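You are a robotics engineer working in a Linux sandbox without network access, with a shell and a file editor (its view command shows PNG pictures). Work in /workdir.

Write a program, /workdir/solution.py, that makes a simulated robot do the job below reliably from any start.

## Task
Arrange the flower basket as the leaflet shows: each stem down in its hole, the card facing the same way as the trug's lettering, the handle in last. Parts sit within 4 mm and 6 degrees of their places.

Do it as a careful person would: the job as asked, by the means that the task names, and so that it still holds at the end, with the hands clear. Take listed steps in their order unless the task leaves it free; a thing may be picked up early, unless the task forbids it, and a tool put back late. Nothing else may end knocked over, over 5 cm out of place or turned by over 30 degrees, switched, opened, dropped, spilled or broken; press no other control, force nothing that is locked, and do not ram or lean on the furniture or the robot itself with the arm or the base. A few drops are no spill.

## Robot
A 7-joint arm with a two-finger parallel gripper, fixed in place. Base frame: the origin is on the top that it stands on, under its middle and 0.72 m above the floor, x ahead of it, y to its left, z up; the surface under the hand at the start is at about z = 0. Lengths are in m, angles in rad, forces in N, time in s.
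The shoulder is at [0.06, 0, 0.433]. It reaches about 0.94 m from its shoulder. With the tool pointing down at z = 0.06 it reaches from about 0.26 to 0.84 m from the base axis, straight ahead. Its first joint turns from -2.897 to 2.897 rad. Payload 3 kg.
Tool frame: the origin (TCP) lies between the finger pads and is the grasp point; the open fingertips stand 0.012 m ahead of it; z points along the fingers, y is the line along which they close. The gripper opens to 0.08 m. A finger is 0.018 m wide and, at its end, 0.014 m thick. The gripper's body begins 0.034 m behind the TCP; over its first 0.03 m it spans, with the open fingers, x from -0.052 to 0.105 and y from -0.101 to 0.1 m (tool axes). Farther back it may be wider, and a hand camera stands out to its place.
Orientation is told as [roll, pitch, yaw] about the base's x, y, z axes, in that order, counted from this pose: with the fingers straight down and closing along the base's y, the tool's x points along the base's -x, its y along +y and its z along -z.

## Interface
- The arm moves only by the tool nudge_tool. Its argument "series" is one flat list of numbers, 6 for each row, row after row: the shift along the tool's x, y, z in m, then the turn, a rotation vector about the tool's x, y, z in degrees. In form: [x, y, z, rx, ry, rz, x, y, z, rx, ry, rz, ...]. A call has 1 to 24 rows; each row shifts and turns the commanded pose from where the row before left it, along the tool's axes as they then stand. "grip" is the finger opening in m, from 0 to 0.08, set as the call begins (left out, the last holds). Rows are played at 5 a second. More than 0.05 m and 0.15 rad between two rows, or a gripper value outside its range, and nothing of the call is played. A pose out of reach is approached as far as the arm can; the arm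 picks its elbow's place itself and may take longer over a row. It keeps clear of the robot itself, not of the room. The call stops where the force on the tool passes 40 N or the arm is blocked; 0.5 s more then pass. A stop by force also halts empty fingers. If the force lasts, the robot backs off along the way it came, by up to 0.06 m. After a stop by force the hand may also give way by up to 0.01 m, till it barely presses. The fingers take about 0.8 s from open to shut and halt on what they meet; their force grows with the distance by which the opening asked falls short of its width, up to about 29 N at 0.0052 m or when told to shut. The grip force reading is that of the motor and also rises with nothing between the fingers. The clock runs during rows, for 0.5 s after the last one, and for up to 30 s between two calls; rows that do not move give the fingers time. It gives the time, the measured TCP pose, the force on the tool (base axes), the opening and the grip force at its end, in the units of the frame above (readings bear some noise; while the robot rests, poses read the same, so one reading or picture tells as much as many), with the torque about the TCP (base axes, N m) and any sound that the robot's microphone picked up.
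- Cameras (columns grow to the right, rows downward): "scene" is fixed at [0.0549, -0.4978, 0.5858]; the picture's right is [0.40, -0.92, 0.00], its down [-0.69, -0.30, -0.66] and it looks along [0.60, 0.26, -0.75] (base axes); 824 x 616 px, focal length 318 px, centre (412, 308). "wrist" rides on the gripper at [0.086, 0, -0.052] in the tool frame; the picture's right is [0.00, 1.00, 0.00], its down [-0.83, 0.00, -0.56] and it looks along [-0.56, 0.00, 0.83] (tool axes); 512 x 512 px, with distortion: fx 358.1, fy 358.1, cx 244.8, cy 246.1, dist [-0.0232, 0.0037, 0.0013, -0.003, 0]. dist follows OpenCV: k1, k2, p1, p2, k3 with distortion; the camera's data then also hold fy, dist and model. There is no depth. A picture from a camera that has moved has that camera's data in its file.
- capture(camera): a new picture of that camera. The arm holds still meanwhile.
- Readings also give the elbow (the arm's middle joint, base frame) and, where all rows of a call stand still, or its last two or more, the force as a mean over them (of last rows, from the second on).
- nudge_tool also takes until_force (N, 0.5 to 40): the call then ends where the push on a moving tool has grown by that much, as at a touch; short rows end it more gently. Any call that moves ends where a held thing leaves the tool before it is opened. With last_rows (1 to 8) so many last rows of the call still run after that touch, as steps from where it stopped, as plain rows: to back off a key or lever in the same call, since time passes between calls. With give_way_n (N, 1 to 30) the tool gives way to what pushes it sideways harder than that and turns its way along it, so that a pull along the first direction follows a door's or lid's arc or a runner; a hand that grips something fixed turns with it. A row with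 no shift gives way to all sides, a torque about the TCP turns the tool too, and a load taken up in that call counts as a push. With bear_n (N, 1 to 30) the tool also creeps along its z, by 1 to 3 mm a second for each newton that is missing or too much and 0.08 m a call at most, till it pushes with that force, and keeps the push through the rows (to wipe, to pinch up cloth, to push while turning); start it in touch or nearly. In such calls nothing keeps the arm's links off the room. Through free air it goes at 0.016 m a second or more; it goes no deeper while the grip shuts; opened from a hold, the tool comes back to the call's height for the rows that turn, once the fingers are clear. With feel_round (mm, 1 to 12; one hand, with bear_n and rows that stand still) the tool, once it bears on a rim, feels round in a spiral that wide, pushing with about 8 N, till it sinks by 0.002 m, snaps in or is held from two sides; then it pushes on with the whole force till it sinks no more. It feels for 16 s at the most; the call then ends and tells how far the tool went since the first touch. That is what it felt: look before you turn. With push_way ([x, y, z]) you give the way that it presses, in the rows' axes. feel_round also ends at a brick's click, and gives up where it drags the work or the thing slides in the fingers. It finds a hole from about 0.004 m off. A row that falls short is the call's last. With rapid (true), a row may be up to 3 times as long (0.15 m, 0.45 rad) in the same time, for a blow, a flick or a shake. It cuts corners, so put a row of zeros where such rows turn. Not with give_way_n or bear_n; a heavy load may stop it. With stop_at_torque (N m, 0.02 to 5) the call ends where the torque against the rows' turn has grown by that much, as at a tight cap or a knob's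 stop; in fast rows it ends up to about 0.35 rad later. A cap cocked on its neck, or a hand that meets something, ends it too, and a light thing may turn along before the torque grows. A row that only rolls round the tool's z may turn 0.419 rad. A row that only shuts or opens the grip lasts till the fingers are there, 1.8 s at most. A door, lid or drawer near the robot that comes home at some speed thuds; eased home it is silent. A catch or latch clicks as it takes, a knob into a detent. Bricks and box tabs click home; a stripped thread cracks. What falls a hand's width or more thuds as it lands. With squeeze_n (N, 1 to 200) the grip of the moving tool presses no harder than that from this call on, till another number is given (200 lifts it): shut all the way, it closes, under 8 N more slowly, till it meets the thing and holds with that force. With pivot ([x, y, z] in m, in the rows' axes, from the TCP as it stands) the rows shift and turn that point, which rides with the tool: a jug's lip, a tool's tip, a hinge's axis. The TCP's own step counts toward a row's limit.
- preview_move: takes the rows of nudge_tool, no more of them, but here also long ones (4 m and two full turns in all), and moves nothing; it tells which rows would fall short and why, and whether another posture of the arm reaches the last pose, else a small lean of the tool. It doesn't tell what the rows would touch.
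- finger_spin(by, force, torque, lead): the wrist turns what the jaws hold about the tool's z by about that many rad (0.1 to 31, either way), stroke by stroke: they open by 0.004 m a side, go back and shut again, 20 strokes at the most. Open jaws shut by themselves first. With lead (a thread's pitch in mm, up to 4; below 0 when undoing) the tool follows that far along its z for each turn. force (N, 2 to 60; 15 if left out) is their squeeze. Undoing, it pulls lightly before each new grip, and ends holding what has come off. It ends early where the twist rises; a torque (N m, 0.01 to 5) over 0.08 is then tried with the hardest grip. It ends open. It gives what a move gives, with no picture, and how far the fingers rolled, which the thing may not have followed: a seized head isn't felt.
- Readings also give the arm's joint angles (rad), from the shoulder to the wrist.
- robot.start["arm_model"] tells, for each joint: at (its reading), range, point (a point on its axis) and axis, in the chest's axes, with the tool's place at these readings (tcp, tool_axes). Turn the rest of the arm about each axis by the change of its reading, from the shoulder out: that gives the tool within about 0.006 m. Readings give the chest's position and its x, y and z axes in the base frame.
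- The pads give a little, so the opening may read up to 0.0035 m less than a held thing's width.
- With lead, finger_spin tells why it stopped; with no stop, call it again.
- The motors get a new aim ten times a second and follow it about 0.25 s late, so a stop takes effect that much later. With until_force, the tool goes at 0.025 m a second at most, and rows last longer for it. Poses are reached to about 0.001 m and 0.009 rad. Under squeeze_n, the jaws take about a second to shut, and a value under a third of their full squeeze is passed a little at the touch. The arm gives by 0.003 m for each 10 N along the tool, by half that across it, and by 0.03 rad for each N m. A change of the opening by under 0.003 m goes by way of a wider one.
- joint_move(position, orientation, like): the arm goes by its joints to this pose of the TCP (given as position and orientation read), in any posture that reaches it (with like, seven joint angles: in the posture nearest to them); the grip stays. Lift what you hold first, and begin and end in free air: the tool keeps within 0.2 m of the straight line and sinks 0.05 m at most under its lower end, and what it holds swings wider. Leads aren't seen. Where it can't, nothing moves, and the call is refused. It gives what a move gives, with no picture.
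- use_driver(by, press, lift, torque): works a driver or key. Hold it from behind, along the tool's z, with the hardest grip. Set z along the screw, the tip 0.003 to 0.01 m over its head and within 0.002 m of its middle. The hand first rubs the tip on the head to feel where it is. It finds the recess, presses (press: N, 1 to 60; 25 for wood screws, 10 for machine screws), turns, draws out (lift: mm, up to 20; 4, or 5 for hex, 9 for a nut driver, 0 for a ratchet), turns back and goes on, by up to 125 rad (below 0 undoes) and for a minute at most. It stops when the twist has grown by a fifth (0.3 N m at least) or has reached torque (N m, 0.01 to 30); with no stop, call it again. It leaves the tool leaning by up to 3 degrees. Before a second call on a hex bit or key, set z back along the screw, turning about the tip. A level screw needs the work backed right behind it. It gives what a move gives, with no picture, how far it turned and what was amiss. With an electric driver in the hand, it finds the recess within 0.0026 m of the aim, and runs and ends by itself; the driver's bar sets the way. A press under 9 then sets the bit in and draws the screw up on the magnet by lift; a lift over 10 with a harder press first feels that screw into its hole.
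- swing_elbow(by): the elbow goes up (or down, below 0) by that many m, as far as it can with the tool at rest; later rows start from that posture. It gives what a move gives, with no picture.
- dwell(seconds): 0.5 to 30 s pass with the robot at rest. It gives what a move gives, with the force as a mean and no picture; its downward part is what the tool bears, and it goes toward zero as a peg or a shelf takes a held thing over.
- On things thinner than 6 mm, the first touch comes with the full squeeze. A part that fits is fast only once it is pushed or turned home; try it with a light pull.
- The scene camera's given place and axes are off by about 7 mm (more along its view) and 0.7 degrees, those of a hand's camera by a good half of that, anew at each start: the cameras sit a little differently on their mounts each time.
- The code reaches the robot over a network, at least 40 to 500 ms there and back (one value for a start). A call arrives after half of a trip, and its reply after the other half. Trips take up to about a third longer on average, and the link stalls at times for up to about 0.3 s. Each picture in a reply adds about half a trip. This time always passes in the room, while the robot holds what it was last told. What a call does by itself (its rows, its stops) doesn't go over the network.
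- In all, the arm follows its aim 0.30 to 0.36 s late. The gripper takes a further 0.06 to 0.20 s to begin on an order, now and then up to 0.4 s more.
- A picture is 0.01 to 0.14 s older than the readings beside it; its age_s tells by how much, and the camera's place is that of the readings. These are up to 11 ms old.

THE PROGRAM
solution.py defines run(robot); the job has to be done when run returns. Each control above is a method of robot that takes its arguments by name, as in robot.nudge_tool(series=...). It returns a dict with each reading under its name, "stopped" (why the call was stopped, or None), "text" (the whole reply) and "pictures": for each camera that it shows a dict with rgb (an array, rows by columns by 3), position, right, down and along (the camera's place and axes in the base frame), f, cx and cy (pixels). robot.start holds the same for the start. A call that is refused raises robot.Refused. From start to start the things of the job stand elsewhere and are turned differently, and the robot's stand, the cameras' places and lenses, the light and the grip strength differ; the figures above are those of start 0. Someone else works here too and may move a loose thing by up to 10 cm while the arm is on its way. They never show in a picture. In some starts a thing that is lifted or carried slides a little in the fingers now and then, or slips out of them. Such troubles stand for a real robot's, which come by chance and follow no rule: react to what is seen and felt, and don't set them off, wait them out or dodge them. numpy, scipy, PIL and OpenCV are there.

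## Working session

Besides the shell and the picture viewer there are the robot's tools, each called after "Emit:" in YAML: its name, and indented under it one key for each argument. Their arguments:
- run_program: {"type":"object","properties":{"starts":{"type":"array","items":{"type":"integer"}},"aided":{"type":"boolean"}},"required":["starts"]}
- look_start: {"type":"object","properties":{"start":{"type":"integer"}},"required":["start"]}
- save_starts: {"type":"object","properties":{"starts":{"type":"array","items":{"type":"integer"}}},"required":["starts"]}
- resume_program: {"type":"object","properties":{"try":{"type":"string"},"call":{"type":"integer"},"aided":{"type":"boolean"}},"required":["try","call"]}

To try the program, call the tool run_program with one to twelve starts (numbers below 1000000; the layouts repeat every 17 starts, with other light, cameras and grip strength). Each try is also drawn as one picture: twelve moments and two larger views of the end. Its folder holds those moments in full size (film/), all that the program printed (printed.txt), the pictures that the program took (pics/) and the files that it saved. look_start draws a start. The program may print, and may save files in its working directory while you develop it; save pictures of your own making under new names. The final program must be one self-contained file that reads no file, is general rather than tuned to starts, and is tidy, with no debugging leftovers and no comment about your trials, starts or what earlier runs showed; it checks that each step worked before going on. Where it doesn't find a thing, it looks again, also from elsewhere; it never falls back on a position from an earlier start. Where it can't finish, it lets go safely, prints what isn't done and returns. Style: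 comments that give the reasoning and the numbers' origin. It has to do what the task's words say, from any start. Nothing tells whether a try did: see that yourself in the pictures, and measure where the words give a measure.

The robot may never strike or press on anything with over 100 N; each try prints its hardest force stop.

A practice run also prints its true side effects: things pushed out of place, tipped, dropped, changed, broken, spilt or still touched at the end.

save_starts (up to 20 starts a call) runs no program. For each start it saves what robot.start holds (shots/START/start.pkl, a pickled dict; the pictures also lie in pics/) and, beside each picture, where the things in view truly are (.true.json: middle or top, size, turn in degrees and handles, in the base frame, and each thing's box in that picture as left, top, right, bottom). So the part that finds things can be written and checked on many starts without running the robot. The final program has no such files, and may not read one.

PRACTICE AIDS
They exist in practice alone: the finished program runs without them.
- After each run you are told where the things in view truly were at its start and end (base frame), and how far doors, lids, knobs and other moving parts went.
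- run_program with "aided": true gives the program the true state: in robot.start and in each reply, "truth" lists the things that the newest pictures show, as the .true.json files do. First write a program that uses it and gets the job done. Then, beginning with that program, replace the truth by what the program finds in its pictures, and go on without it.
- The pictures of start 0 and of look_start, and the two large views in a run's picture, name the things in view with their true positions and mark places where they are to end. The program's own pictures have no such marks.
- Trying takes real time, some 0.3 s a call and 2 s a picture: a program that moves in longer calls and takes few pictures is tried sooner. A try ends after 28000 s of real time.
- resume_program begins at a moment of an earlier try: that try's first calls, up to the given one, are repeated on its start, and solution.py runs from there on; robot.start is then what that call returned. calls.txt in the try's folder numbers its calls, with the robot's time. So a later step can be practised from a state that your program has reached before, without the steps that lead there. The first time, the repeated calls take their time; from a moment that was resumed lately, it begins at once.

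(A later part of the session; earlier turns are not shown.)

```bash
cd /workdir; cat parts/40_picture.py parts/50_table.py parts/60_look.py parts/65_things.py
```

```text
# ---------------------------------------------------------------------------------------------
# Pictures: where their pixels look, and what colour they are.
# ---------------------------------------------------------------------------------------------

# Hue, how far it may be off, and the least and most saturation of each material, read from
# pictures with the colour cast taken out. The table and the walls stay under 0.1 of saturation.
COLOURS = {"blue": (205, 18, 0.16, 2), "green": (120, 66, 0.05, 2), "wood": (28, 13, 0.25, 0.78),
           "yellow": (44, 12, 0.62, 2), "purple": (272, 24, 0.20, 2), "pink": (334, 14, 0.20, 0.58),
           "red": (353, 11, 0.55, 2)}


def ramp(values, level, width):
    """Goes from 0 to 1 as values pass level, over width."""
    return np.clip((values - level) / width + 0.5, 0, 1)


class Camera:
    """What is learnt about one camera in this run: its colour cast and its mounting error."""

    def __init__(self):
        self.error, self.balance = np.eye(4), None

    def learn_colours(self, rgb):
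        """Takes the darker greys of a picture for the table."""
        pixels = rgb[::4, ::4].reshape(-1, 3) + 1.0
        top = pixels.max(1)
        grey = pixels[(pixels.min(1) > 0.72 * top) & (top > 30)]
        grey = grey[grey[:, 1] < 1.5 * np.percentile(grey[:, 1], 15)]
        self.balance = np.median(grey[:, 1:2] / grey, 0)


class Picture:
    """A picture with its lens's distortion taken out."""

    def __init__(self, data, camera):
        self.camera, self.focal, self.masks = camera, data["f"], {}
        self.lens = np.array([[data["f"], 0, data["cx"]], [0, data.get("fy", data["f"]), data["cy"]], [0, 0, 1]])
        axes = np.column_stack([data["right"], data["down"], data["along"]])
        self.given = pose(data["position"], Rotation.from_matrix(axes).as_matrix())
        rgb = np.ascontiguousarray(data["rgb"], np.uint8)
        source = cv2.initUndistortRectifyMap(self.lens, np.array(data.get("dist", np.zeros(5)), float),
                                             None, self.lens, rgb.shape[1::-1], cv2.CV_32FC1)
        self.rgb = cv2.remap(rgb, *source, cv2.INTER_CUBIC, borderMode=cv2.BORDER_REPLICATE)
        self.clear = np.full(rgb.shape[:2], 255, np.uint8)  # 0 where the fingers are
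        if camera.balance is None:
            camera.learn_colours(self.rgb)

    @property
    def frame(self):
        return self.given @ self.camera.error

    @property
    def eye(self):
        return self.frame[:3, 3]

    def pixels(self, points):
        """Where points fall in the picture; outside it if they are behind the camera."""
        frame = self.frame
        scaled = self.lens @ frame[:3, :3].T @ (np.reshape(points, (-1, 3)) - frame[:3, 3]).T
        pixels = np.where(scaled[2] > 0.005, scaled[:2] / np.maximum(scaled[2], 0.005), -1000)
        return np.clip(pixels, -3000, 3000).T.reshape(np.shape(points)[:-1] + (2,))

    def rays(self, pixels):
        scaled = np.column_stack([pixels, np.ones(len(pixels))])
        return unit(scaled @ np.linalg.inv(self.lens).T) @ self.frame[:3, :3].T

    def scale(self, points):
        """Pixels to a metre at these points."""
        return self.focal / np.maximum((points - self.eye) @ self.frame[:3, 2], 0.01)

    def blank(self, points):
        """Leaves out the part of the picture that a convex body covers, with 4 pixels to spare."""
        hull = cv2.convexHull(self.pixels(points).round().astype(np.int32))
        cv2.fillConvexPoly(self.clear, hull, 0)
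        cv2.polylines(self.clear, [hull], True, 0, 8)

    def shows(self, pixels):
        return self.sample(self.clear, pixels) > 0.99

    @staticmethod
    def sample(image, pixels):
        """An image's values between its pixels, with 255 as 1; 0 outside it."""
        count = pixels.size // 2
        rows = np.zeros((count // 4096 + 1, min(count + 1, 4096), 2), np.float32)  # remap's size limit
        rows.reshape(-1, 2)[:count] = pixels.reshape(-1, 2)
        values = cv2.remap(image, rows, None, cv2.INTER_LINEAR).reshape(-1, *image.shape[2:])
        return values[:count].reshape(pixels.shape[:-1] + image.shape[2:]) / np.float32(255)

    def balanced(self):
        """The picture without its colour cast, smoothed just enough to quiet the grain."""
        return cv2.GaussianBlur(self.rgb * self.camera.balance.astype(np.float32), (0, 0), 0.7) + 3

    def mask(self, colour):
        """How well each pixel fits a colour, from 0 to 255."""
        if not self.masks:
            rgb = self.balanced()
            hue, saturation, value = cv2.split(cv2.cvtColor(rgb, cv2.COLOR_RGB2HSV))
            fits = {name: ramp(-np.abs((hue - middle + 180) % 360 - 180), -off, 6)
                    * ramp(saturation, least, 0.1) * ramp(-saturation, -most, 0.1)
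                    for name, (middle, off, least, most) in COLOURS.items()}
            # A thin stem blurs into its ground. Grey, wood and the trug's blue all have their
            # green halfway between their red and blue, so any more than that is the stem's.
            fits["green"] *= ramp(1 - (rgb[..., 0] + rgb[..., 2]) / (2 * rgb[..., 1]), 0.11, 0.1)
            # The light varies more than twofold over the table, so paper and petals are told by
            # being greyish and brighter than what is round them, or by lying on wood. In the shade
            # the card takes on the board's colour, up to a saturation of 0.31; wood's is over 0.4.
            around = cv2.blur(cv2.erode(cv2.blur(value, (7, 7)), np.ones((15, 15))), (51, 51))
            bright = ramp(value / around + 0.5 * cv2.blur(fits["wood"], (41, 41)), 1.5, 0.3)
            for name, most in (("pale", 0.3), ("card", 0.355)):
                fits[name] = bright * ramp(-saturation, -most, 0.07) * (1 - fits["blue"]) * (1 - fits["green"])
            self.masks = {name: (255 * fit).astype(np.uint8) for name, fit in fits.items()}
        return self.masks[colour]

# ---------------------------------------------------------------------------------------------
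# A first, rough map: where on the table there are things at all.
# ---------------------------------------------------------------------------------------------

CELL = 0.01
_LINE = np.arange(-1.1, 1.1, CELL)
GROUND = np.stack([*np.meshgrid(_LINE, _LINE, indexing="ij"), np.zeros((len(_LINE),) * 2)], -1)


def disc(radius):
    return cv2.getStructuringElement(cv2.MORPH_ELLIPSE, (2 * radius + 1,) * 2)


def coloured_ground(picture):
    """The cells of GROUND under big coloured things that have dark, grey table round them.
    That leaves out the leaflet's prints and whatever lies on the wooden table next door."""
    places = GROUND + 0.02 * UP
    pixels, way = picture.pixels(places), picture.eye - places
    seen = picture.shows(pixels) & (norm(way[..., :2]) < 2.2 * way[..., 2]) & (norm(GROUND) < 1.0)
    _, saturation, value = cv2.split(cv2.cvtColor(255 * picture.sample(picture.balanced(), pixels), cv2.COLOR_RGB2HSV))
    coloured = seen & (saturation > 0.27) & (value > 20)
    labels, count = ndimage.label(cv2.morphologyEx(coloured.astype(np.uint8), cv2.MORPH_OPEN, disc(2)))
    found = np.zeros_like(seen)
    for index in range(1, count + 1):
        blob = (labels == index).astype(np.uint8)
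        rim = seen & (cv2.dilate(blob, disc(4)) > cv2.dilate(blob, disc(1)))
        dark = (saturation[rim] < 0.27) & (value[rim] < 1.1 * np.percentile(value[blob > 0], 80))
        if 0.007 < blob.sum() * CELL ** 2 < 0.25 and dark.sum() > 0.58 * rim.sum():
            found |= blob > 0
    return found


def fence(corners):
    """Walls round the convex hull of places known to be inside the room."""
    hull = cv2.convexHull(np.asarray(corners, np.float32)[:, :2].copy())
    hull = cv2.approxPolyDP(hull, 0.015, True)[:, 0].astype(float)
    walls = []
    for a, b in zip(hull, np.roll(hull, -1, 0)):
        out = unit((b[1] - a[1], a[0] - b[0]))
        out *= np.sign(out @ (a - hull.mean(0)))
        walls.append(box(flat_pose(*a, np.arctan2(out[1], out[0])), (0, -3, -1), (1, 3, 2)))
    return Shape(walls)



# ---------------------------------------------------------------------------------------------
# Looking: bringing the hand's camera to where it sees a place.
# ---------------------------------------------------------------------------------------------


def blank_fingers(picture, tool, width):
    for middle, half, _ in zip(*hand_boxes(width, body=False)):
        picture.blank(carry(tool, corners(middle - half, middle + half)))


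class Eyes:
    """Takes pictures, and keeps those of the hand's camera."""

    def __init__(self, robot, arm):
        self.robot, self.arm, self.pictures = robot, arm, []
        self.wrist, self.scene = Camera(), Camera()
        first = Picture(robot.start["pictures"]["wrist"], Camera())
        self.mount = inverse(arm.tool) @ first.given

    def overview(self):
        return Picture(self.robot.capture(camera="scene")["pictures"]["scene"], self.scene)

    def snap(self):
        picture = Picture(self.robot.capture(camera="wrist")["pictures"]["wrist"], self.wrist)
        blank_fingers(picture, self.arm.tool, self.arm.width)
        self.pictures.append(picture)
        return picture

    def look(self, target, directions, costs, distances, obstacles):
        """A picture of target from one of the directions, each with its cost, and from one of the
        distances, the first being best; None if the arm gets to none of them."""
        eyes = target + np.multiply.outer(distances, directions).reshape(-1, 3)
        cost = np.add.outer(0.25 * np.arange(len(distances)), costs).ravel()
        along = unit(target - eyes)
        right = unit(np.cross(along, (0.6, 0.8, 0.01)))
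        axes = np.stack([right, np.cross(along, right), along], -1)
        rolls = spin(np.arange(12)[:, None] * np.pi / 6 * UP)
        tools = (pose(eyes[:, None], axes[:, None] @ rolls) @ inverse(self.mount)).reshape(-1, 4, 4)
        # Poses with the fingers pointing down are the easiest on the arm's wrist.
        cost = np.repeat(cost, len(rolls)) + 0.5 * (1 + tools[:, 2, 2]) \
            + 0.05 * gap_between(self.arm.aim, tools)[1]
        return self.snap() if self.arm.go_to_any(tools, cost, obstacles) else None


# ---------------------------------------------------------------------------------------------
# The things of the job. Their measures were taken from calibrated pictures of the hand's camera.
# ---------------------------------------------------------------------------------------------

# A convex piece of one colour; its outline is checked every spacing m and counts by trust.
Part = namedtuple("Part", "colour points spacing trust", defaults=(0.004, 1.0))


@dataclass(eq=False)
class Kind:
    name: str
    parts: list        # what a fit sees
    shape: Shape       # what the hand keeps off
    marks: list        # for a search: each a colour, points that have it, and points that do not
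    anchor: tuple      # where a search begins: colours, point, and radius (None: stands flat)
    turns: np.ndarray  # the orientations that a search tries
    end_on: tuple = (1, 0, 0)  # how badly it shows from along each of its axes
    writing: tuple = None      # half length, -y and z of its line of writing
    drum: tuple = None         # a flower's head: from z, to z, radius


@dataclass(eq=False)
class Thing:
    kind: Kind
    frame: np.ndarray

    def shape(self, frame=None):
        frame = self.frame if frame is None else frame
        boxes, balls = self.kind.shape
        return Shape([(frame @ own, half) for own, half in boxes], carry_balls(frame, balls))

    def balls(self, tool):
        """The thing as balls in a tool's axes; each box is filled with them."""
        balls = [self.kind.shape.balls[::2]]
        for frame, half in self.kind.shape.boxes:
            radius = np.clip(half.min(), 0.003, 0.01)
            inner = lattice(*[np.linspace(-each, each, int(1.2 * each / radius) + 2)
                              for each in np.maximum(half - radius, 0)])
            balls.append(np.column_stack([carry(frame, inner), np.full(len(inner), radius)]))
        return carry_balls(inverse(tool) @ self.frame, np.concatenate(balls))

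    @property
    def upright(self):
        return self.frame[2, 2] > 0.7

    @property
    def anchor(self):
        return carry(self.frame, self.kind.anchor[1])

    @property
    def points(self):
        return carry(self.frame, np.concatenate([part.points for part in self.kind.parts]))

    @property
    def middle(self):
        return (self.points.min(0) + self.points.max(0)) / 2


def lattice(xs, ys, zs):
    return np.array(list(itertools.product(*map(np.atleast_1d, (xs, ys, zs)))), float)


def corners(low, high, bevel=0.0):
    middle, half = np.add(low, high) / 2, np.subtract(high, low) / 2
    insets = bevel * (1 - np.eye(3)) if bevel else np.zeros((1, 3))
    return (middle + lattice(*[(-1, 1)] * 3) * (half - insets[:, None])).reshape(-1, 3)


def lathe(*profile, count=20):
    """Rings round the z axis, each given as (z, radius) in mm."""
    ring = heading(np.arange(count) * 2 * np.pi / count)
    return np.concatenate([z * UP + radius * ring for z, radius in profile]) / 1000


def tube(start, end, radius):
    first, second = across(unit(np.subtract(end, start)))
    ring = lathe((0, 1000 * radius), count=12)[:, :2] @ np.array([first, second])
    return np.concatenate([start + ring, end + ring])


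def stem(length):
    """A flower's stem or the card's pick: 3.9 mm thick, with a round tip."""
    return lathe((0.4, 1), (2, 1.95), (length, 1.95), count=12)


def rim(half_x, half_y, z):
    """Points round a rectangle."""
    return np.concatenate([lattice(half_x * np.linspace(-0.85, 0.85, 5), (-half_y, half_y), z),
                           lattice((-half_x, half_x), half_y * np.linspace(-0.7, 0.7, 3), z)])


def solid(*spans):
    return [box(np.eye(4), low, high) for low, high in spans]


def yaws(step, whole=360):
    return spin(np.radians(np.arange(0, whole, step))[:, None] * UP)


ON_ITS_BACK = spin((-np.pi / 2, 0, 0))
STEM = 0.002

# The trug: origin under its middle, x along it, the lettering on its -y side.
TRUG_SPAN = (-0.1255, -0.0375, 0), (0.1255, 0.0375, 0.05)
TRUG = Kind("trug", [Part("blue", corners(*TRUG_SPAN))], Shape(solid(TRUG_SPAN)),
            [("blue", rim(0.118, 0.031, 0.048), rim(0.15, 0.062, 0.04))],
            (("blue", "green"), (0, 0, 0.045), None), yaws(6, 180), writing=(0.05, 0.0375, 0.026))
TRUG_FLOOR = 0.012

# The brick: origin under its middle, x along it; five holes in each of two rows.
BRICK_SPAN = (-0.1, -0.027, 0), (0.1, 0.027, 0.058)
BRICK = Kind("brick", [Part("green", corners(*BRICK_SPAN, 0.0012))], Shape(solid(BRICK_SPAN)),
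             [("green", rim(0.092, 0.02, 0.05), rim(0.125, 0.052, 0.045))],
             (("green",), (0, 0, 0.05), None), yaws(6, 180))
BRICK_TOP, HOLE_PITCH, HOLE_ROW, HOLE_DEPTH = 0.058, 0.04, 0.016, 0.028

# The two boards: origin under the middle; the flowers' one has three rails, the other three blocks.
BOARD_TOP = 0.008
BOARD_SPAN = (-0.145, -0.1, 0), (0.145, 0.1, BOARD_TOP)
RAILS = [((-half, y - 0.012, 0), (half, y + 0.012, 0.034))
         for half, y in ((0.117, -0.06), (0.117, 0.01), (0.062, 0.075))]
BLOCKS = [((x - 0.013, y - 0.013, 0), (x + 0.013, y + 0.013, 0.036))
          for x, y in ((-0.113, 0.07), (0.113, 0.07), (0, 0.023))]
RACK, BOARD = (Kind(name, [Part("wood", corners(*BOARD_SPAN), 0.008)], Shape(solid(BOARD_SPAN, *on_it)),
                    [("wood", rim(0.135, 0.09, 0.008), rim(0.165, 0.12, 0.008))],
                    (("wood", "green"), (0, 0, 0.008), None), yaws(6, 180))
               for name, on_it in (("flower board", RAILS), ("handle board", BLOCKS)))

# The leaflet: origin under the middle of its front foot, y toward the wall. It leans back.
LEAFLET_LEAN, LEAFLET_HALF, LEAFLET_HEIGHT, LEAFLET_DEPTH = 0.468, 0.21, 0.297, 0.193
SHEET = pose(rotation=spin((-LEAFLET_LEAN, 0, 0)))
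LEAFLET = Kind(
    "leaflet", [Part("pale", carry(SHEET, lattice((-LEAFLET_HALF, LEAFLET_HALF), 0, (0, LEAFLET_HEIGHT))), 0.008)],
    Shape([box(SHEET, (-LEAFLET_HALF, -0.003, 0), (LEAFLET_HALF, 0.1, LEAFLET_HEIGHT + 0.003))]),
    [("pale", carry(SHEET, lattice(np.linspace(-0.2, 0.2, 12), 0, 0.012)), lattice(np.linspace(-0.2, 0.2, 12), -0.015, 0)),
     *[("pale", *(carry(SHEET, lattice(side * x, 0, (0.015, 0.035, 0.055, 0.075))) for x in (0.198, 0.235)))
       for side in (-1, 1)]],
    (("pale",), (0, 0.006, 0.012), None), yaws(5))

# The handle: origin between the tips of its legs, x along its bar, z up.
LEG_X, BAR_Z, CANE, WRAP, WRAP_HALF, BEND = 0.113, 0.195, 0.005, 0.007, 0.036, 0.06
_ANGLES = np.linspace(0, np.pi / 2, 5)
_HALF_ARCH = np.array([(LEG_X, 0, 0.028), (LEG_X, 0, 0.08), *np.column_stack(
    [LEG_X - BEND + BEND * np.cos(_ANGLES), 0 * _ANGLES, BAR_Z - BEND + BEND * np.sin(_ANGLES)]),
    (WRAP_HALF, 0, BAR_Z)])
CANES = [(a * (side, 1, 1), b * (side, 1, 1)) for side in (-1, 1) for a, b in zip(_HALF_ARCH, _HALF_ARCH[1:])]
TIPS = [(np.array((x, 0, 0)), np.array((x, 0, 0.028))) for x in (-LEG_X, LEG_X)]
_WRAP = (-WRAP_HALF, 0, BAR_Z), (WRAP_HALF, 0, BAR_Z)
HANDLE = Kind(
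    "handle", [Part("purple", tube(*_WRAP, WRAP), 0.002)] + [Part("wood", tube(a, b, CANE)) for a, b in CANES],
    Shape(balls=np.concatenate([rod(*_WRAP, WRAP)] + [rod(a, b, CANE + 0.001) for a, b in CANES + TIPS])),
    [("purple", lattice(np.linspace(-0.03, 0.03, 7), 0, BAR_Z),
      np.concatenate([lattice((-0.048, 0.048), 0, BAR_Z), lattice(0, (-0.02, 0.02), BAR_Z)])),
     ("wood", np.array([(a + b) / 2 for a, b in CANES]), lattice((-0.14, 0.14), 0, (0.1, 0.17)))],
    (("purple",), (0, 0, BAR_Z), 0.018), np.concatenate([yaws(3, 180), yaws(3) @ ON_ITS_BACK]),
    end_on=(1.5, 0, 1.5))

# The card: origin at the tip of its pick, z up, the print on its -y side.
CARD_SPAN = (-0.02, -0.0026, 0.0455), (0.02, 0, 0.074)
CARD = Kind(
    "card", [Part("card", corners(*CARD_SPAN), 0.002), Part("wood", stem(45.5), 0.003)],
    Shape(solid(CARD_SPAN), rod((0, 0, STEM), (0, 0, 0.045), STEM)),
    [("card", lattice((-0.016, -0.009, 0.009, 0.016), -0.0013, (0.048, 0.06, 0.07)),
      np.concatenate([lattice((-0.028, 0.028), 0, (0.05, 0.068)), lattice((-0.012, 0.012), 0, (0.034, 0.084))])),
     ("wood", lattice(0, 0, (0.01, 0.02, 0.03, 0.038)), np.zeros((0, 3)))],
    (("card",), (0, 0, 0.06), 0.017), np.concatenate([yaws(6, 180), yaws(6) @ ON_ITS_BACK]),
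    end_on=(1.5, 0, 2), writing=(0.016, 0.0026, 0.053))

# Flowers: origin at the stem's tip, z toward the head. A search tries 1500 even directions.
_RISE = np.linspace(-0.9999, 0.9999, 1500)
_AXES = heading(np.arange(1500) * 2.39996) * np.sqrt(1 - _RISE[:, None] ** 2) + _RISE[:, None] * UP
ANY_AXIS = spin(unit(np.cross(UP, _AXES)) * np.arccos(_RISE)[:, None])


def flower(name, colours, calyx, head, drum):
    """A flower from the (z, radius) profiles of its calyx and its head, in mm. To the touch the
    head is a drum, given as (from z, to z, radius)."""
    neck, (widest, radius) = calyx[0][0], max(head, key=lambda ring: ring[1])
    middle = (head[0][0] + head[-1][0]) / 2
    parts = [Part("green", stem(neck), 0.002),
             Part(colours[0], lathe(*head), 0.002, 0.15), Part("green", lathe(*calyx), 0.002, 0.15)]
    along = np.linspace(3, calyx[-1][0], 12)
    inner = [(z, 0.7 * r) for z, r in head[1:] if r > 0.6 * radius]
    marks = [(colours[0], lathe(*inner, count=6), lathe((widest, 1.4 * radius + 6), count=8)),
             ("green", lattice(0, 0, along / 1000), lathe((along[3], 12), (along[6], 12), count=5))]
    balls = [rod((0, 0, STEM), (0, 0, neck / 1000), STEM)]
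    low, high, wide = drum
    for z, r in calyx + [(z, wide) for z in np.linspace(low + 3, high - 3, (high - low) // 6)]:
        ring = lathe((z, max(r - 3, 0)), count=int(max(1, 1.3 * (r - 3))))
        balls.append(np.column_stack([ring, np.full(len(ring), 0.003)]))
    return Kind(name, parts, Shape(balls=np.concatenate(balls)), marks,
                (colours, (0, 0, middle / 1000), max(radius, 14) / 1000), ANY_AXIS, end_on=(0, 0, 2),
                drum=np.array(drum) / 1000)


_ROSE = ([(46.5, 4), (51, 7)], [(52.5, 8), (56, 12), (60, 14.5), (66, 14), (69.5, 10.3), (71, 4)],
         (54, 72, 15))
RED_ROSE, PINK_ROSE = flower("red rose", ("red",), *_ROSE), flower("pink rose", ("pink",), *_ROSE)
DAISY = flower("daisy", ("pale", "yellow"), [(86.5, 4.5), (93, 7)],
               [(94, 5), (97, 13), (102, 19.5), (105, 18)], (95, 108, 20))
SUNFLOWER = flower("sunflower", ("yellow",), [(120.5, 4.5), (127, 7)],
                   [(128, 7), (131, 17), (136, 26.3), (138.5, 25)], (129, 142, 27))
LAVENDER = flower("lavender", ("purple",), [(87, 2.1), (89, 2.1)],
                  [(89, 3), (93, 7.4), (103, 7.1), (112, 6.7), (121, 6.1), (130, 5.3), (138, 4.6),
                   (142.5, 2.5)], (90, 145, 7))
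ROSES = (RED_ROSE, PINK_ROSE)


def lying(kind, point, yaw, floor=0.0, tip_floor=0.0):
    """A flower that lies with its head at a point and its stem trailing behind a heading; its x
    points down. With no floor for the tip it balances level on its head, as roses do."""
    low, high, radius = kind.drum
    rise = 0 if tip_floor is None else np.arctan((floor + radius - tip_floor - STEM) / (low - STEM))
    rotation = spin(yaw * UP) @ spin((0, np.pi / 2 - rise, 0))
    head = (point[0], point[1], floor + radius * np.cos(rise) + (high - low) / 2 * np.sin(rise))
    return pose(head, rotation) @ pose((0, 0, -(low + high) / 2))
```

```bash
cd /workdir; cat parts/70_fit.py parts/72_search.py parts/75_room.py
```

```text
# ---------------------------------------------------------------------------------------------
# Fitting a thing's outline to pictures.
# ---------------------------------------------------------------------------------------------


def outline(parts, frame, picture):
    """Points along the outline of a thing as a picture sees it, each with a second point a
    little farther along, and with the index of its part."""
    hulls, found = [], []
    for index, part in enumerate(parts):
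        points = carry(frame, part.points)
        local = (points - picture.eye) @ picture.frame[:3, :3]
        if local[:, 2].min() < 0.008:
            continue
        plane = local[:, :2] / local[:, 2:]
        order = cv2.convexHull(plane.astype(np.float32), returnPoints=False)[:, 0]
        ring = np.append(order, order[0])
        sides = np.diff(plane[ring], axis=0)
        outward = unit(sides[:, ::-1] * (1, -1))
        hulls.append((outward, (outward * plane[order]).sum(1)))
        steps = np.diff(points[ring], axis=0)
        run = np.concatenate([[0], np.cumsum(norm(steps))])
        at = np.arange(part.spacing / 2, run[-1], part.spacing)
        side = np.searchsorted(run, at) - 1
        along = unit(steps)[side]
        found.append((points[order][side] + along * (at - run[side])[:, None], along, index))
    result = [(np.zeros((0, 3)), np.zeros((0, 3)), np.zeros(0, int))]
    for own, (points, along, index) in enumerate(found):
        local = (points - picture.eye) @ picture.frame[:3, :3]
        free = np.ones(len(points), bool)
        for outward, limits in hulls[:own] + hulls[own + 1:]:
            free &= (local[:, :2] / local[:, 2:] @ outward.T - limits).max(1) > 0.5 / picture.focal
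        result.append((points[free], points[free] + 0.001 * along[free], np.full(free.sum(), index)))
    return [np.concatenate(column) for column in zip(*result)]


def edges(parts, frame, picture, reach, screens):
    """Looks across a thing's outline, by reach m or 2 pixels at least, for where its colour ends.
    Gives the outline's points, how fast each one's pixel goes outward as the point moves
    (pixels a metre), how far out the edge lies (pixels), and how sure that is (0: no edge, below
    0: behind one of the screens)."""
    points, ahead, which = outline(parts, frame, picture)
    pixels = picture.pixels(points)
    seen = picture.shows(pixels)
    points, pixels, which = points[seen], pixels[seen], which[seen]
    if not len(points):
        return points, points, np.zeros(0), np.zeros(0)
    along = unit(picture.pixels(ahead[seen]) - pixels)
    outward = along[:, ::-1] * (1, -1)
    slopes = (picture.pixels(points[:, None] + 1e-4 * np.eye(3)) - pixels[:, None]) @ outward[..., None]
    span = np.clip(reach * picture.scale(points), 2, 30)[:, None]
    steps = np.arange(-np.ceil(span.max()) - 4, np.ceil(span.max()) + 4.1, 0.5)
    lines = pixels[:, None] + steps[:, None] * outward[:, None]
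    fit = np.zeros(lines.shape[:2])
    for index in np.unique(which):
        fit[which == index] = picture.sample(picture.mask(parts[index].colour), lines[which == index])
    drop = ndimage.correlate1d(fit, np.array([1, 1, 1, 1, 1, 0, -1, -1, -1, -1, -1]) / 5)
    drop *= (np.abs(steps) <= span) & ndimage.minimum_filter1d(picture.shows(lines), 9)
    best = (drop * (1 - 0.4 * (steps / span) ** 2)).argmax(1)
    # The colour's end is only good to a pixel; the steepest change near it is good to a fifth.
    strip = sum(picture.sample(picture.rgb, lines + shift * along[:, None]) for shift in (-1, 0, 1))
    change = (ndimage.gaussian_filter1d(np.sqrt(strip), 1.2, axis=1, order=1) ** 2).sum(-1)
    offset = steps[best]
    for width in (1.5, 1.0, 1.0):
        near = change * np.exp(-0.5 * ((steps - offset[:, None]) / width) ** 2) + 1e-12
        offset = near @ steps / near.sum(1)
    sure = ramp(drop[np.arange(len(best)), best], 0.45, 0.4)
    sure[screens.hides(picture.eye[None], points)[0]] = -1
    return points, slopes[..., 0] / 1e-4, offset, sure * np.array([part.trust for part in parts])[which]


def nudged(frame, step):
    return frame @ pose(step[:3], spin(step[3:]))


# A thing, its pictures, how far its pose may be off along and about the axes of a pivot that is
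# given in its own frame, and the obstacles that may hide parts of it.
Fit = namedtuple("Fit", "thing pictures doubts pivot screens", defaults=(np.eye(4), Obstacles([])))
# The share of a thing's outline in view that was found, and the share of all that is in view.
Match = namedtuple("Match", "found in_view")
# How far from an outline its edges are looked for, round by round.
REACHES = (0.012, 0.008, 0.005, 0.003, 0.002, 0.001, 0.001)
# The doubts of a thing that stands flat at a known height, and of one that may lie any way.
FLAT, LOOSE = (0.02, 0.02, 1e-5, 1e-5, 1e-5, 0.2), (0.01, 0.01, 0.01, 0.15, 0.15, 0.15)


def fit_outlines(jobs, reaches, camera=None):
    """Moves things, and if a camera is given its mounting error too, till outlines and edges
    agree. Returns a Match for each."""
    # The data sheet's figures for a hand's camera: 4 mm and 0.4 degrees.
    doubts = [job.doubts for job in jobs] + [(0.004,) * 3 + (0.007,) * 3] * (camera is not None)
    firmness, moved = 1 / np.concatenate(doubts) ** 2, np.zeros(6 * len(doubts))
    for reach in reaches:
        rows, offsets, sures, spans, owners = [np.zeros((0, len(moved)))], [], [], [], []
        for index, (thing, pictures, _, pivot, screens) in enumerate(jobs):
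            for picture in pictures:
                points, slopes, offset, sure = edges(thing.kind.parts, thing.frame, picture, reach, screens)
                row = np.zeros((len(points), len(doubts), 6))
                riders = [(index, thing.frame @ pivot, 1)] + [(-1, picture.frame, -1)] * (camera is not None)
                for slot, frame, sign in riders:
                    turning = np.cross(points - frame[:3, 3], slopes)
                    row[:, slot] = sign * np.hstack([slopes @ frame[:3, :3], turning @ frame[:3, :3]])
                rows.append(row.reshape(len(points), len(moved)))
                offsets += list(offset)
                sures += list(sure)
                spans += list(np.maximum(reach * picture.scale(points), 2))
                owners += [index] * len(points)
        rows, offsets, sures, spans, owners = np.concatenate(rows), *map(np.array, (offsets, sures, spans, owners))
        step = np.zeros_like(moved)
        for share in (0.6, 0.45, 0.3, 0.3):  # edges far from the others' consensus count less and less
            # Neighbouring edges err alike, so six of them count as one that is good to a pixel.
            weights = np.maximum(sures, 0) / 6 / (1 + ((offsets - rows @ step) / (share * spans)) ** 2) ** 2
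            step = np.linalg.solve(rows.T * weights @ rows + np.diag(firmness),
                                   rows.T * weights @ offsets - firmness * moved)
        moved += step
        for job, own in zip(jobs, step.reshape(-1, 6)):
            job.thing.frame = nudged(job.thing.frame @ job.pivot, own) @ inverse(job.pivot)
        if camera is not None:
            camera.error = nudged(camera.error, step[-6:])
    agree = (sures > 0) & (np.abs(offsets - rows @ step) < 0.7 * spans)
    counts = [[each[owners == index].sum() for each in (agree, sures >= 0, sures < 2)] for index in range(len(jobs))]
    return [Match(found / max(shown, 12), shown / max(total, 1)) for found, shown, total in counts]


# ---------------------------------------------------------------------------------------------
# Searching pictures for a kind of thing.
# ---------------------------------------------------------------------------------------------


def evidence(pictures, colour, points):
    """How well points fit a colour, over the pictures that show them; near ones count more."""
    total, count = np.zeros(points.shape[:-1]), np.zeros(points.shape[:-1])
    for picture in pictures:
        pixels = picture.pixels(points)
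        weight = picture.sample(picture.clear, pixels) * np.minimum(picture.scale(points) / 700, 2)
        total += weight * picture.sample(picture.mask(colour), pixels)
        count += weight
    # What one picture alone shows is less sure than what several agree on.
    return (total + 0.05) / (count + 0.25)


def score(kind, frames, pictures):
    """Near 1 for a pose that fits the pictures well; near 0 if any of the marks does not."""
    total = 1.0
    for colour, inner, outer in kind.marks:
        fit = evidence(pictures, colour, carry(frames, np.concatenate([inner, outer])))
        spilt = fit[..., len(inner):].sum(-1) / max(len(outer), 1)
        total *= np.maximum(fit[..., :len(inner)].mean(-1) - spilt, 0) + 0.02
    return total ** (1 / len(kind.marks))


def showing(pictures, point, within=0.9):
    """The pictures that have a point in view, nearest first."""
    near = [each for each in pictures if each.shows(each.pixels(point)) and norm(each.eye - point) < within]
    return sorted(near, key=lambda each: norm(each.eye - point))


def climb(kind, frame, pictures):
    """The best pose near a frame and its score, by random trials in ever smaller steps."""
    chance, anchor = np.random.default_rng(0), pose(kind.anchor[1])
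    steps = (0.003,) * 3 + (0.06,) * 3 if kind.anchor[2] else (0.006, 0.006, 0, 0, 0, 0.04)
    for size in (1, 1, 0.7, 0.5, 0.35, 0.25):
        trials = chance.normal(size=(120, 6)) * steps * size
        trials[0] = 0
        frames = frame @ anchor @ pose(trials[:, :3], spin(trials[:, 3:])) @ inverse(anchor)
        scores = score(kind, frames, pictures)
        frame = frames[scores.argmax()]
    return scores.max(), frame


def blob_seeds(kind, pictures, possible):
    """Places where several pictures agree on a patch of the anchor's colour and size."""
    colours, anchor, radius = kind.anchor
    heights, found = np.arange(0.005, anchor[2] + 0.06, 0.005), [np.zeros((0, 3))]
    for picture, colour in itertools.product(pictures, colours):
        patches = cv2.morphologyEx(picture.mask(colour) & picture.clear, cv2.MORPH_CLOSE, disc(2))
        _, _, stats, middles = cv2.connectedComponentsWithStats((patches > 127).astype(np.uint8))
        for area, ray in zip(stats[1:, 4], picture.rays(middles[1:])):
            if ray[2] < -0.3 and area > 12:
                places = picture.eye + ray * ((heights - picture.eye[2]) / ray[2])[:, None]
                size = area / (np.pi * (radius * picture.scale(places)) ** 2)
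                found.append(places[(size > 0.04) & (size < 5)])
    places = np.concatenate(found)
    places = places[possible(places)]
    probes = places[:, None] + np.concatenate([0.3 * radius * cone(1.5, count=4), 2.2 * radius * cone(1.5, count=8)])
    fit = sum(evidence(pictures, colour, probes) for colour in colours)
    # Something of the same colour may lie close by on one side.
    return best_apart(places, fit[:, :4].mean(1) - np.sort(fit[:, 4:])[:, :6].mean(1), 0.2, 0.022, 14)


def best_apart(places, scores, level, apart, most):
    """The best-scoring places, no two of them nearer than apart."""
    chosen, scores = [], scores.copy()
    while len(chosen) < most and scores.max(initial=0) > level:
        chosen.append(places[scores.argmax()])
        scores[norm(places - chosen[-1]) < apart] = 0
    return chosen


def search(kind, pictures, possible):
    """Things of a kind that the pictures show, each with its score, best first."""
    colours, anchor, radius = kind.anchor
    if radius:
        groups = [seed[None] for seed in blob_seeds(kind, pictures, possible)]
    else:
        # A big thing stands flat: try it on every second cell that has its colour.
        places = GROUND[::2, ::2].reshape(-1, 3) + anchor[2] * UP
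        places = places[possible(places)]
        places = places[sum(evidence(pictures, colour, places) for colour in colours) > 0.5]
        if not len(places):
            return []
        rough = replace(kind, marks=[(colour, inner[::2], outer[::2]) for colour, inner, outer in kind.marks])
        scores = np.max([score(rough, pose(places - turn @ anchor, turn), pictures)
                         for turn in kind.turns[::2]], 0)
        groups = [places[norm(places - seed) < 0.03] for seed in best_apart(places, scores, 0.2, 0.06, 5)]
    found = []
    for places in groups:
        near = showing(pictures, places[0])[:6]
        frames = pose(places[:, None] - kind.turns @ anchor, kind.turns).reshape(-1, 4, 4)
        frames = frames[frames[:, 2, 3] > -0.006]
        if near and len(frames):
            fit, frame = climb(kind, frames[score(kind, frames, near).argmax()], near)
            found.append((fit, Thing(kind, frame)))
    chosen = []
    for fit, thing in sorted(found, key=lambda each: -each[0]):
        if all(norm(thing.anchor - other.anchor) > 1.5 * (radius or 0.08) for _, other in chosen):
            chosen.append((fit, thing))
    return chosen


def tell_board(board, pictures):
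    """Settles which board it is and which way round: rails and blocks are of a redder wood."""
    grid = lattice(np.linspace(-0.13, 0.13, 27), np.linspace(-0.09, 0.09, 37), 0.032)
    red, count = np.zeros(len(grid)), np.full(len(grid), 1e-6)
    for picture in showing(pictures, board.frame[:3, 3], 0.65):
        pixels = picture.pixels(carry(board.frame, grid))
        r, g, b = picture.sample(picture.balanced(), pixels).T
        weight = picture.shows(pixels) * picture.sample(picture.mask("wood"), pixels)
        red += weight * np.clip((r - g) / np.maximum(r - b, 1e-3), 0, 1)
        count += weight
    seen = count > 0.5
    red = red[seen] / count[seen] - np.mean(red[seen] / count[seen])
    fits = []
    for kind, turn in itertools.product((RACK, BOARD), (np.eye(4), HALF_TURN)):
        raised = Obstacles([Thing(kind, turn).shape()]).point_gap(grid[seen]) < 0
        fits.append((unit(red) @ unit(raised - raised.mean()), kind, board.frame @ turn))
    fit, board.kind, board.frame = max(fits, key=lambda each: each[0])
    return fit


def tell_front(thing, pictures):
    """Turns a thing's frame so that its writing is on the -y side; tells whether the pictures
    settle that. From one 2 mm to the next along a line of writing the shade changes by 7 % or
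    more, on a blank side by under 3 %."""
    (half, depth, height), votes = thing.kind.writing, []
    line = lattice(np.arange(-half, half, 0.002), -depth, height + np.linspace(-0.004, 0.004, 5))
    for sign, frame in ((1, thing.frame), (-1, thing.frame @ HALF_TURN)):
        points = carry(frame, line)
        for picture in pictures:
            pixels = picture.pixels(points)
            facing = -frame[:3, 1] @ unit(picture.eye - points[0]) * picture.scale(points[0])
            if facing > 550 and picture.shows(pixels).all():
                shade = np.log(picture.sample(picture.balanced(), pixels).sum(1)).reshape(-1, 5)
                change = np.median(np.abs(np.diff(shade, axis=0)).max(1))
                votes.append(sign * np.clip((change - 0.045) / 0.03, -0.5, 1))
    if sum(votes) < 0:
        thing.frame = thing.frame @ HALF_TURN
    return abs(sum(votes)) > 0.4


# ---------------------------------------------------------------------------------------------
# The room: the walls, and the table next door.
# ---------------------------------------------------------------------------------------------

SKEW = 0.07  # rad by which the leaflet may stand askew of the walls


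def beyond(frame, half, height):
    """All that lies past a line along frame's x, on its +y side. The line's direction is unsure,
    so it bends inward from half a length either side of the origin."""
    return [box(frame @ flat_pose(side * half, 0, -side * SKEW), (-3, 0, -1), (3, 1, height))
            for side in (-1, 1)]


def table_side(pictures, frame, first):
    """Walks outward along frame's y, from first on, till the table's grey ends or no picture shows
    more of it. Returns how far that is, and whether something coloured lies beyond."""
    offsets = np.arange(first - 0.02, first + 0.9, 0.01)
    places = carry(frame, lattice(np.linspace(-0.3, 0.3, 31), offsets, 0)).reshape(31, -1, 3)
    steps, tints, count = (np.zeros((31, len(offsets) - 4)) for _ in range(3))
    for picture in pictures:
        pixels = picture.pixels(places)
        shades, seen = np.log(picture.sample(picture.balanced(), pixels) + 1e-3), picture.shows(pixels)
        both = seen[:, 4:] & seen[:, :-4]
        steps += both * (shades[:, 4:] - shades[:, :-4]).max(-1)
        tints += both * np.ptp(shades[:, 4:], axis=-1)
        count += both
    # Over 40 mm the table's own shade changes by under 10 %; wall and wood are brighter by 25 %.
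    edge, shown = steps > 0.2 * count + 1e-9, (count > 0).sum(0)
    ends = (edge.sum(0) > 0.6 * shown) | (shown < 8)
    end = ends.argmax() if ends.any() else len(ends) - 1
    coloured = (tints > 0.3 * count + 1e-9)[:, end:end + 5].sum() > 0.4 * shown[end:end + 5].sum()
    return offsets[end + 2], coloured


def room(leaflet, inside, pictures):
    """The leaflet stands against the back wall. Past each side of the table there is either
    another wall or, if it is coloured, a table with things up to 60 mm high on it."""
    boxes = beyond(leaflet @ pose((0, LEAFLET_DEPTH, 0)), 0.1, 2)
    for side in (-1, 1):
        frame = leaflet @ flat_pose(0, -0.15, side * np.pi / 2)
        first = carry(inverse(frame), inside)[:, 1].max()
        offset, coloured = table_side(pictures, frame, first + 0.01)
        boxes += beyond(frame @ pose((0, offset, 0)), 0.1, 0.06 if coloured else 2)
    return Shape(boxes)
```

```bash
cd /workdir; cat parts/80_world.py
```

```text
# ---------------------------------------------------------------------------------------------
# The world: finding the things, and keeping track of them.
# ---------------------------------------------------------------------------------------------

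FLOWERS = (SUNFLOWER, DAISY, DAISY, RED_ROSE, RED_ROSE, PINK_ROSE, PINK_ROSE, LAVENDER, LAVENDER)
HOMES = {HANDLE: (0, 0.07, BOARD_TOP), CARD: (0, 0.023, BOARD_TOP)}  # on the handle board
ARM_REACH = 1.0    # nothing farther from the base than this can be picked up
NEAR = 0.38        # a picture from within this shows a thing to about 1 mm


def note(*words):
    pass


class World:
    """What is known of the room and of the things in it, and the looking that finds it out."""

    def __init__(self, arm, eyes):
        self.arm, self.eyes = arm, eyes
        self.things, self.walls = [], Shape()
        self.unseen = 0.27  # how high things not yet found may be: at first, the leaflet

    def all_of(self, *kinds):
        return [thing for thing in self.things if thing.kind in kinds]

    def one(self, kind):
        if not self.all_of(kind):
            raise Trouble(f"the {kind.name} was not found")
        return self.all_of(kind)[0]

    def obstacles(self, *without, floor=0.0):
        slab = Shape([box(np.eye(4), (-3, -3, -1), (3, 3, floor))])
        return Obstacles([STAND, slab, self.walls]
                         + [thing.shape() for thing in self.things if thing not in without])

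    def vacant(self, *without):
        """A test for places that are over the table and in no known thing."""
        things, walls = self.screens(*without), Obstacles([self.walls])
        anchors = np.array([thing.anchor for thing in self.things if thing not in without])
        # The room's walls are drawn inward to be safe, so a thing may seem to be a little in one.
        return lambda places: (norm(places) < ARM_REACH) & (things.point_gap(places) > 0.003) \
            & (walls.point_gap(places * (1, 1, 0)) > -0.03) & (norm(places[:, None] - anchors).min(1) > 0.016)

    # -- Looking -------------------------------------------------------------------------------

    def screens(self, *without):
        """What may stand between the camera and a thing."""
        return Obstacles([STAND] + [thing.shape() for thing in self.things if thing not in without])

    def look(self, target, directions, costs, distances):
        return self.eyes.look(target, directions, costs, distances, self.obstacles(floor=self.unseen))

    def sweep(self, cells, views, distance):
        """Looks till the cells of GROUND have each been seen from so many directions."""
        spots = GROUND[::3, ::3][cells[::3, ::3]] + 0.015 * UP
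        spots = spots[(norm(spots) < ARM_REACH) & (Obstacles([STAND]).point_gap(spots) > 0.02)]
        nearness = np.exp(-0.5 * (norm(spots[:, None] - spots) / (0.22 * distance)) ** 2)
        hopeless, directions = np.zeros(len(spots), bool), cone(0, 0.25, 0.5, 0.7)

        def lacking():
            count, first = np.zeros(len(spots)), np.zeros((len(spots), 3))
            for picture in self.eyes.pictures:
                way = picture.eye - spots
                new = picture.shows(picture.pixels(spots)) & (norm(way) < 1.45 * distance) \
                    & (unit(way)[:, 2] > 0.6) & ((unit(way) * first).sum(1) < 0.95)
                first[new & (count == 0)] = unit(way)[new & (count == 0)]
                count += new
            return np.maximum(views - count, 0) * ~hopeless, first

        lack, first = lacking()
        while (nearness @ lack).max(initial=0) > 5:
            best = (nearness @ lack * (lack > 0)).argmax()
            costs = 0.8 * (1 - directions[:, 2]) + 2 * (directions @ first[best] > 0.9)
            costs += 3 * self.screens().hides(spots[best] + directions, spots[best][None])[:, 0]
            self.look(spots[best], directions, costs, distance * np.array([1, 1.15, 1.3]))
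            before, (lack, first) = lack, lacking()
            note("sweep", spots[best], before.sum(), lack.sum())
            if nearness[best] @ lack > 0.7 * nearness[best] @ before:
                hopeless |= nearness[best] > 0.4
                lack[hopeless] = 0

    def near_views(self, thing, count=2):
        """Pictures of a thing from near and from different sides; it takes those that are lacking."""
        middle, screens, points = thing.middle, self.screens(thing), thing.points
        probes = carry(thing.frame, np.concatenate([inner for _, inner, _ in thing.kind.marks])[::2])

        def awkward(directions):
            own = directions @ thing.frame[:3, :3]
            return own ** 2 @ thing.kind.end_on + 0.5 * (thing.kind is CARD) * own[:, 1] + 0.8 * (1 - directions[:, 2]) \
                + 4 * screens.hides(middle + 0.3 * directions, probes).mean(1)

        def repeated(directions, pictures):
            return sum((ramp(directions @ unit(each.eye - middle), 0.85, 0.12) for each in pictures), 0)

        directions, views = cone(0, 0.3, 0.55, 0.8, 1.0), []
        costs = awkward(directions)
        for picture in showing(self.eyes.pictures, middle, NEAR):
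            direction = unit(picture.eye - middle)
            if awkward(direction[None]) < costs.min() + 0.5 and repeated(direction, views) < 0.5 \
                    and picture.shows(picture.pixels(points)).mean() > 0.9:
                views.append(picture)
        for _ in range(count - len(views)):
            picture = self.look(middle, directions, costs + 3 * repeated(directions, views), (0.26, 0.31, 0.37))
            views += [picture] if picture else []
        return views

    # -- Finding -------------------------------------------------------------------------------

    def fit(self, thing, pictures, doubts, reaches, pivot=None):
        """Fits a thing's outline, by default about its anchor, knowing what boxes may hide it."""
        boxes = Obstacles(Shape(other.shape().boxes) for other in self.things if other is not thing)
        pivot = pose(thing.kind.anchor[1]) if pivot is None else pivot
        return fit_outlines([Fit(thing, pictures, doubts, pivot, boxes)], reaches)[0]

    def stances(self, kind, frame):
        """How a thing that is roughly at a frame may stand or lie: each a frame and its doubts."""
        (x, y, z), yaw = carry(frame, kind.anchor[1]), yaw_of(frame)
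        if kind in FLOWERS and abs(frame[2, 2]) < 0.45:
            head, floors = carry(frame, np.mean(kind.drum[:2]) * UP), (0, BOARD_TOP)
            frames = [lying(kind, head, np.arctan2(frame[1, 2], frame[0, 2]), floor, tip_floor)
                      for floor in floors for tip_floor in floors + (None,) * (kind in ROSES)]
            return [(each, (0.0004, 0.01, 0.01, 0.15, 0.005, 0.01)) for each in frames
                    if abs(carry(each, kind.anchor[1])[2] - z) < 0.006 and abs(each - frame)[2, 3] < 0.009]
        if frame[2, 2] < 0.7:
            return []
        if kind in HOMES:
            x, y, z = carry(self.one(BOARD).frame, HOMES[kind])
            return [(flat_pose(x, y, yaw, z), (0.0005, 0.0005, 0.0002, 0.03, 0.03, 0.2))]
        if kind in FLOWERS:
            return [(flat_pose(x, y, yaw, BOARD_TOP), (0.005, 0.005, 0.0002, 0.03, 0.03, 0.01))]
        return [(flat_pose(x, y, yaw, z), FLAT) for z in (0, BOARD_TOP)[:1 + (kind is BRICK)]]

    def settle(self, thing, views):
        """Sets a thing's frame to what fits some near pictures best: the frame that it has, or
        one that a search close by comes up with. Tells whether that fits well."""
        kind, before, vacant = thing.kind, thing.frame, self.vacant(thing)
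        found = search(kind, views, lambda places: vacant(places) & (norm(places - thing.anchor) < 0.05))
        frames = [before] + [each.frame for _, each in found[:2]]
        frames = [frame if frame[:3, 0] @ before[:3, 0] > 0 else frame @ HALF_TURN for frame in frames]
        trials = []

        def attempt(frame, doubts, pivot, bonus):
            thing.frame = frame
            match = self.fit(thing, views, doubts, REACHES[2:] if kind.anchor[2] else REACHES, pivot)
            fit = score(kind, thing.frame, views)
            trials.append(((match.found - 0.3) * match.in_view + 0.2 * fit + bonus, match.found, fit, thing.frame))

        for frame in frames:
            attempt(frame, LOOSE, None, 0)
        # Two pictures fix a height or a tilt less well than a hole or the table does, so a
        # stance wins a tie.
        for frame in before, max(trials, key=lambda trial: trial[0])[-1]:
            for stance in self.stances(kind, frame):
                attempt(*stance, np.eye(4), 0.08)
        _, found, fit, thing.frame = max(trials, key=lambda trial: trial[0])
        note("settle", thing, len(views), fit, found, np.round([t[0] for t in trials], 2))
        # Real things show over half of their outline; look-alikes in the prints under a third.
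        return fit > 0.25 and found > 0.45

    def confirm(self, thing):
        """Looks at a thing from near, and sets its frame; tells whether it is there."""
        for _ in range(2):
            views, before = self.near_views(thing), Thing(thing.kind, thing.frame)
            good = len(views) > 1 and self.settle(thing, views)
            # The views were chosen for the first guess; if that was far off, choose again.
            if not good or norm(before.anchor - thing.anchor) < 0.03 and before.frame[:3, 2] @ thing.frame[:3, 2] > 0.8:
                break
        return good and (not thing.kind.writing or self.read(thing))

    def read(self, thing):
        """Settles which side of a thing its writing is on, looking at it squarely if need be."""
        directions = cone(0, 0.3, 0.55, 0.8, 1.0, 1.15)
        for side in (1, -1):
            if tell_front(thing, self.eyes.pictures):
                return True
            hidden = self.screens(thing).hides(thing.anchor + directions, thing.anchor[None])[:, 0]
            self.look(thing.anchor, directions, 4 * (side * directions @ thing.frame[:3, 1] + hidden), (0.24, 0.3))
        return tell_front(thing, self.eyes.pictures)

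    def find(self, kind, count=1):
        """Searches the pictures so far till count things of a kind are known; tells whether they are."""
        guesses = search(kind, self.eyes.pictures, self.vacant()) if len(self.all_of(kind)) < count else []
        note("guesses", kind.name, *[fit for fit, _ in guesses])
        for fit, guess in guesses[:count + 3]:
            if len(self.all_of(kind)) < count and fit > 0.3 and self.vacant()(guess.anchor[None])[0] \
                    and self.confirm(guess) and self.vacant()(guess.anchor[None])[0]:
                self.things.append(guess)
        return len(self.all_of(kind)) >= count

    def around(self, things, margin):
        """The cells of GROUND within a margin of some things, and inside the room."""
        ground = GROUND + 0.015 * UP
        points = np.concatenate([thing.points for thing in things])
        near = np.min([norm(ground[..., :2] - point[:2]) for point in points[::max(len(points) // 40, 1)]]
                      + [norm(ground[..., :2] - thing.middle[:2]) for thing in things], 0) < margin
        return near & (Obstacles([self.walls]).point_gap(ground) > -0.02)

    # -- The first survey ----------------------------------------------------------------------

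    def survey(self):
        self._find_room()
        self._calibrate()
        self._find_parts()

    def _find_room(self):
        """From high up and from over the things only, finds the big things and the walls."""
        hand = carry(self.arm.tool, lattice((-0.06, 0.11), (-0.104, 0.104), 0))
        inside = np.concatenate([hand, 0.25 * heading(np.arange(12) * np.pi / 6)])
        ground = np.zeros(GROUND.shape[:2], bool)
        # The arm hides part of the table from the scene camera, so that looks again each round.
        for turn, margin in enumerate((3, 12, 24, 40)):
            scene = self.eyes.overview()
            ground |= coloured_ground(scene)
            self.walls = fence(np.concatenate([GROUND[ground], inside]))
            self.sweep(cv2.dilate(ground.astype(np.uint8), disc(margin)) > 0, 1, 0.48)
            if turn and self._place_big_things():
                corners = np.concatenate([thing.points for thing in self.things])
                self.walls = room(self.one(LEAFLET).frame, corners, self.eyes.pictures + [scene])
                return
        raise Trouble("the trug, the boards and the leaflet were not all found")

    def _place_big_things(self):
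        pictures, self.things = self.eyes.pictures, []
        off_stand = Obstacles([STAND])

        def candidates(kind, level):
            for fit, thing in search(kind, pictures, lambda at: (norm(at) < 1.1) & (off_stand.point_gap(at) > 0)):
                if fit > level:
                    self.fit(thing, showing(pictures, thing.anchor)[:5], FLAT, (0.015, 0.008, 0.004))
                    note("big", thing, fit)
                    yield thing

        self.things += itertools.islice(candidates(TRUG, 0.75), 1)
        for board in itertools.islice(candidates(RACK, 0.45), 2):
            if tell_board(board, pictures) > 0.15:
                self.things.append(board)
        if not all(self.all_of(kind) for kind in (TRUG, RACK, BOARD)):
            return False
        # The leaflet faces the robot, with the other things just in front of it.
        others = np.array([thing.middle for thing in self.things] + [np.zeros(3)])
        for leaflet in candidates(LEAFLET, 0.35):
            x, y, _ = carry(inverse(leaflet.frame), others).T
            if y.max() < 0.05 and y[0] > -0.45 and abs(x[0]) < 0.35:
                self.things.append(leaflet)
                return True
        return False

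    def _calibrate(self):
        """The trug's sharp edges, seen from all round, show how the camera sits on the hand."""
        trug, board = self.one(TRUG), self.one(BOARD)
        # Till they are seen, the handle and the card are taken to stand in their blocks, where
        # they are most in the way. Of the rest, a lavender in the rack is highest.
        self.things += [Thing(kind, board.frame @ pose(home)) for kind, home in HOMES.items()]
        self.unseen, directions = 0.16, cone(0, 0.25, 0.5, 0.75, 0.95)
        hidden = self.screens(trug).hides(trug.anchor + directions, trug.points).mean(1)
        for wish in unit([(0, -1, 1), (0, 0, 1), (0, 1, 1), (1, 0, 1.5), (-1, 0, 1.5)]):
            costs = 6 * (1 - directions @ trug.frame[:3, :3] @ wish) + 3 * hidden
            self.look(trug.anchor, directions, costs, (0.28, 0.34))
        match, = fit_outlines([Fit(trug, showing(self.eyes.pictures, trug.anchor), FLAT)], REACHES, self.eyes.wrist)
        note("calibrated", trug, match.found, self.eyes.wrist.error[:3, 3], turn_of(self.eyes.wrist.error[:3, :3]))
        if match.found < 0.4 or not self.read(trug):
            raise Trouble("the trug and its lettering could not be made out")

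    def _find_parts(self):
        for board in self.all_of(RACK, BOARD):
            self.fit(board, showing(self.eyes.pictures, board.anchor)[:6], FLAT, REACHES[1:5])
        for thing in self.all_of(*HOMES):
            self.near_views(thing)
        self.fit(self.one(BOARD), showing(self.eyes.pictures, self.one(BOARD).anchor)[:6], FLAT, REACHES[3:])
        for thing in self.all_of(*HOMES):
            if not self.confirm(thing):
                self.things.remove(thing)
        wanted = (BRICK, HANDLE, CARD, *FLOWERS)
        for margin in (0.13, 0.25, 0.45):
            self.sweep(self.around(self.all_of(TRUG, RACK), margin), 2, 0.36)
            if all([self.find(kind, wanted.count(kind)) for kind in dict.fromkeys(wanted)]):
                break
        self.fit(self.one(RACK), showing(self.eyes.pictures, self.one(RACK).anchor)[:6], FLAT, REACHES[3:])
        self.unseen = 0.08
```

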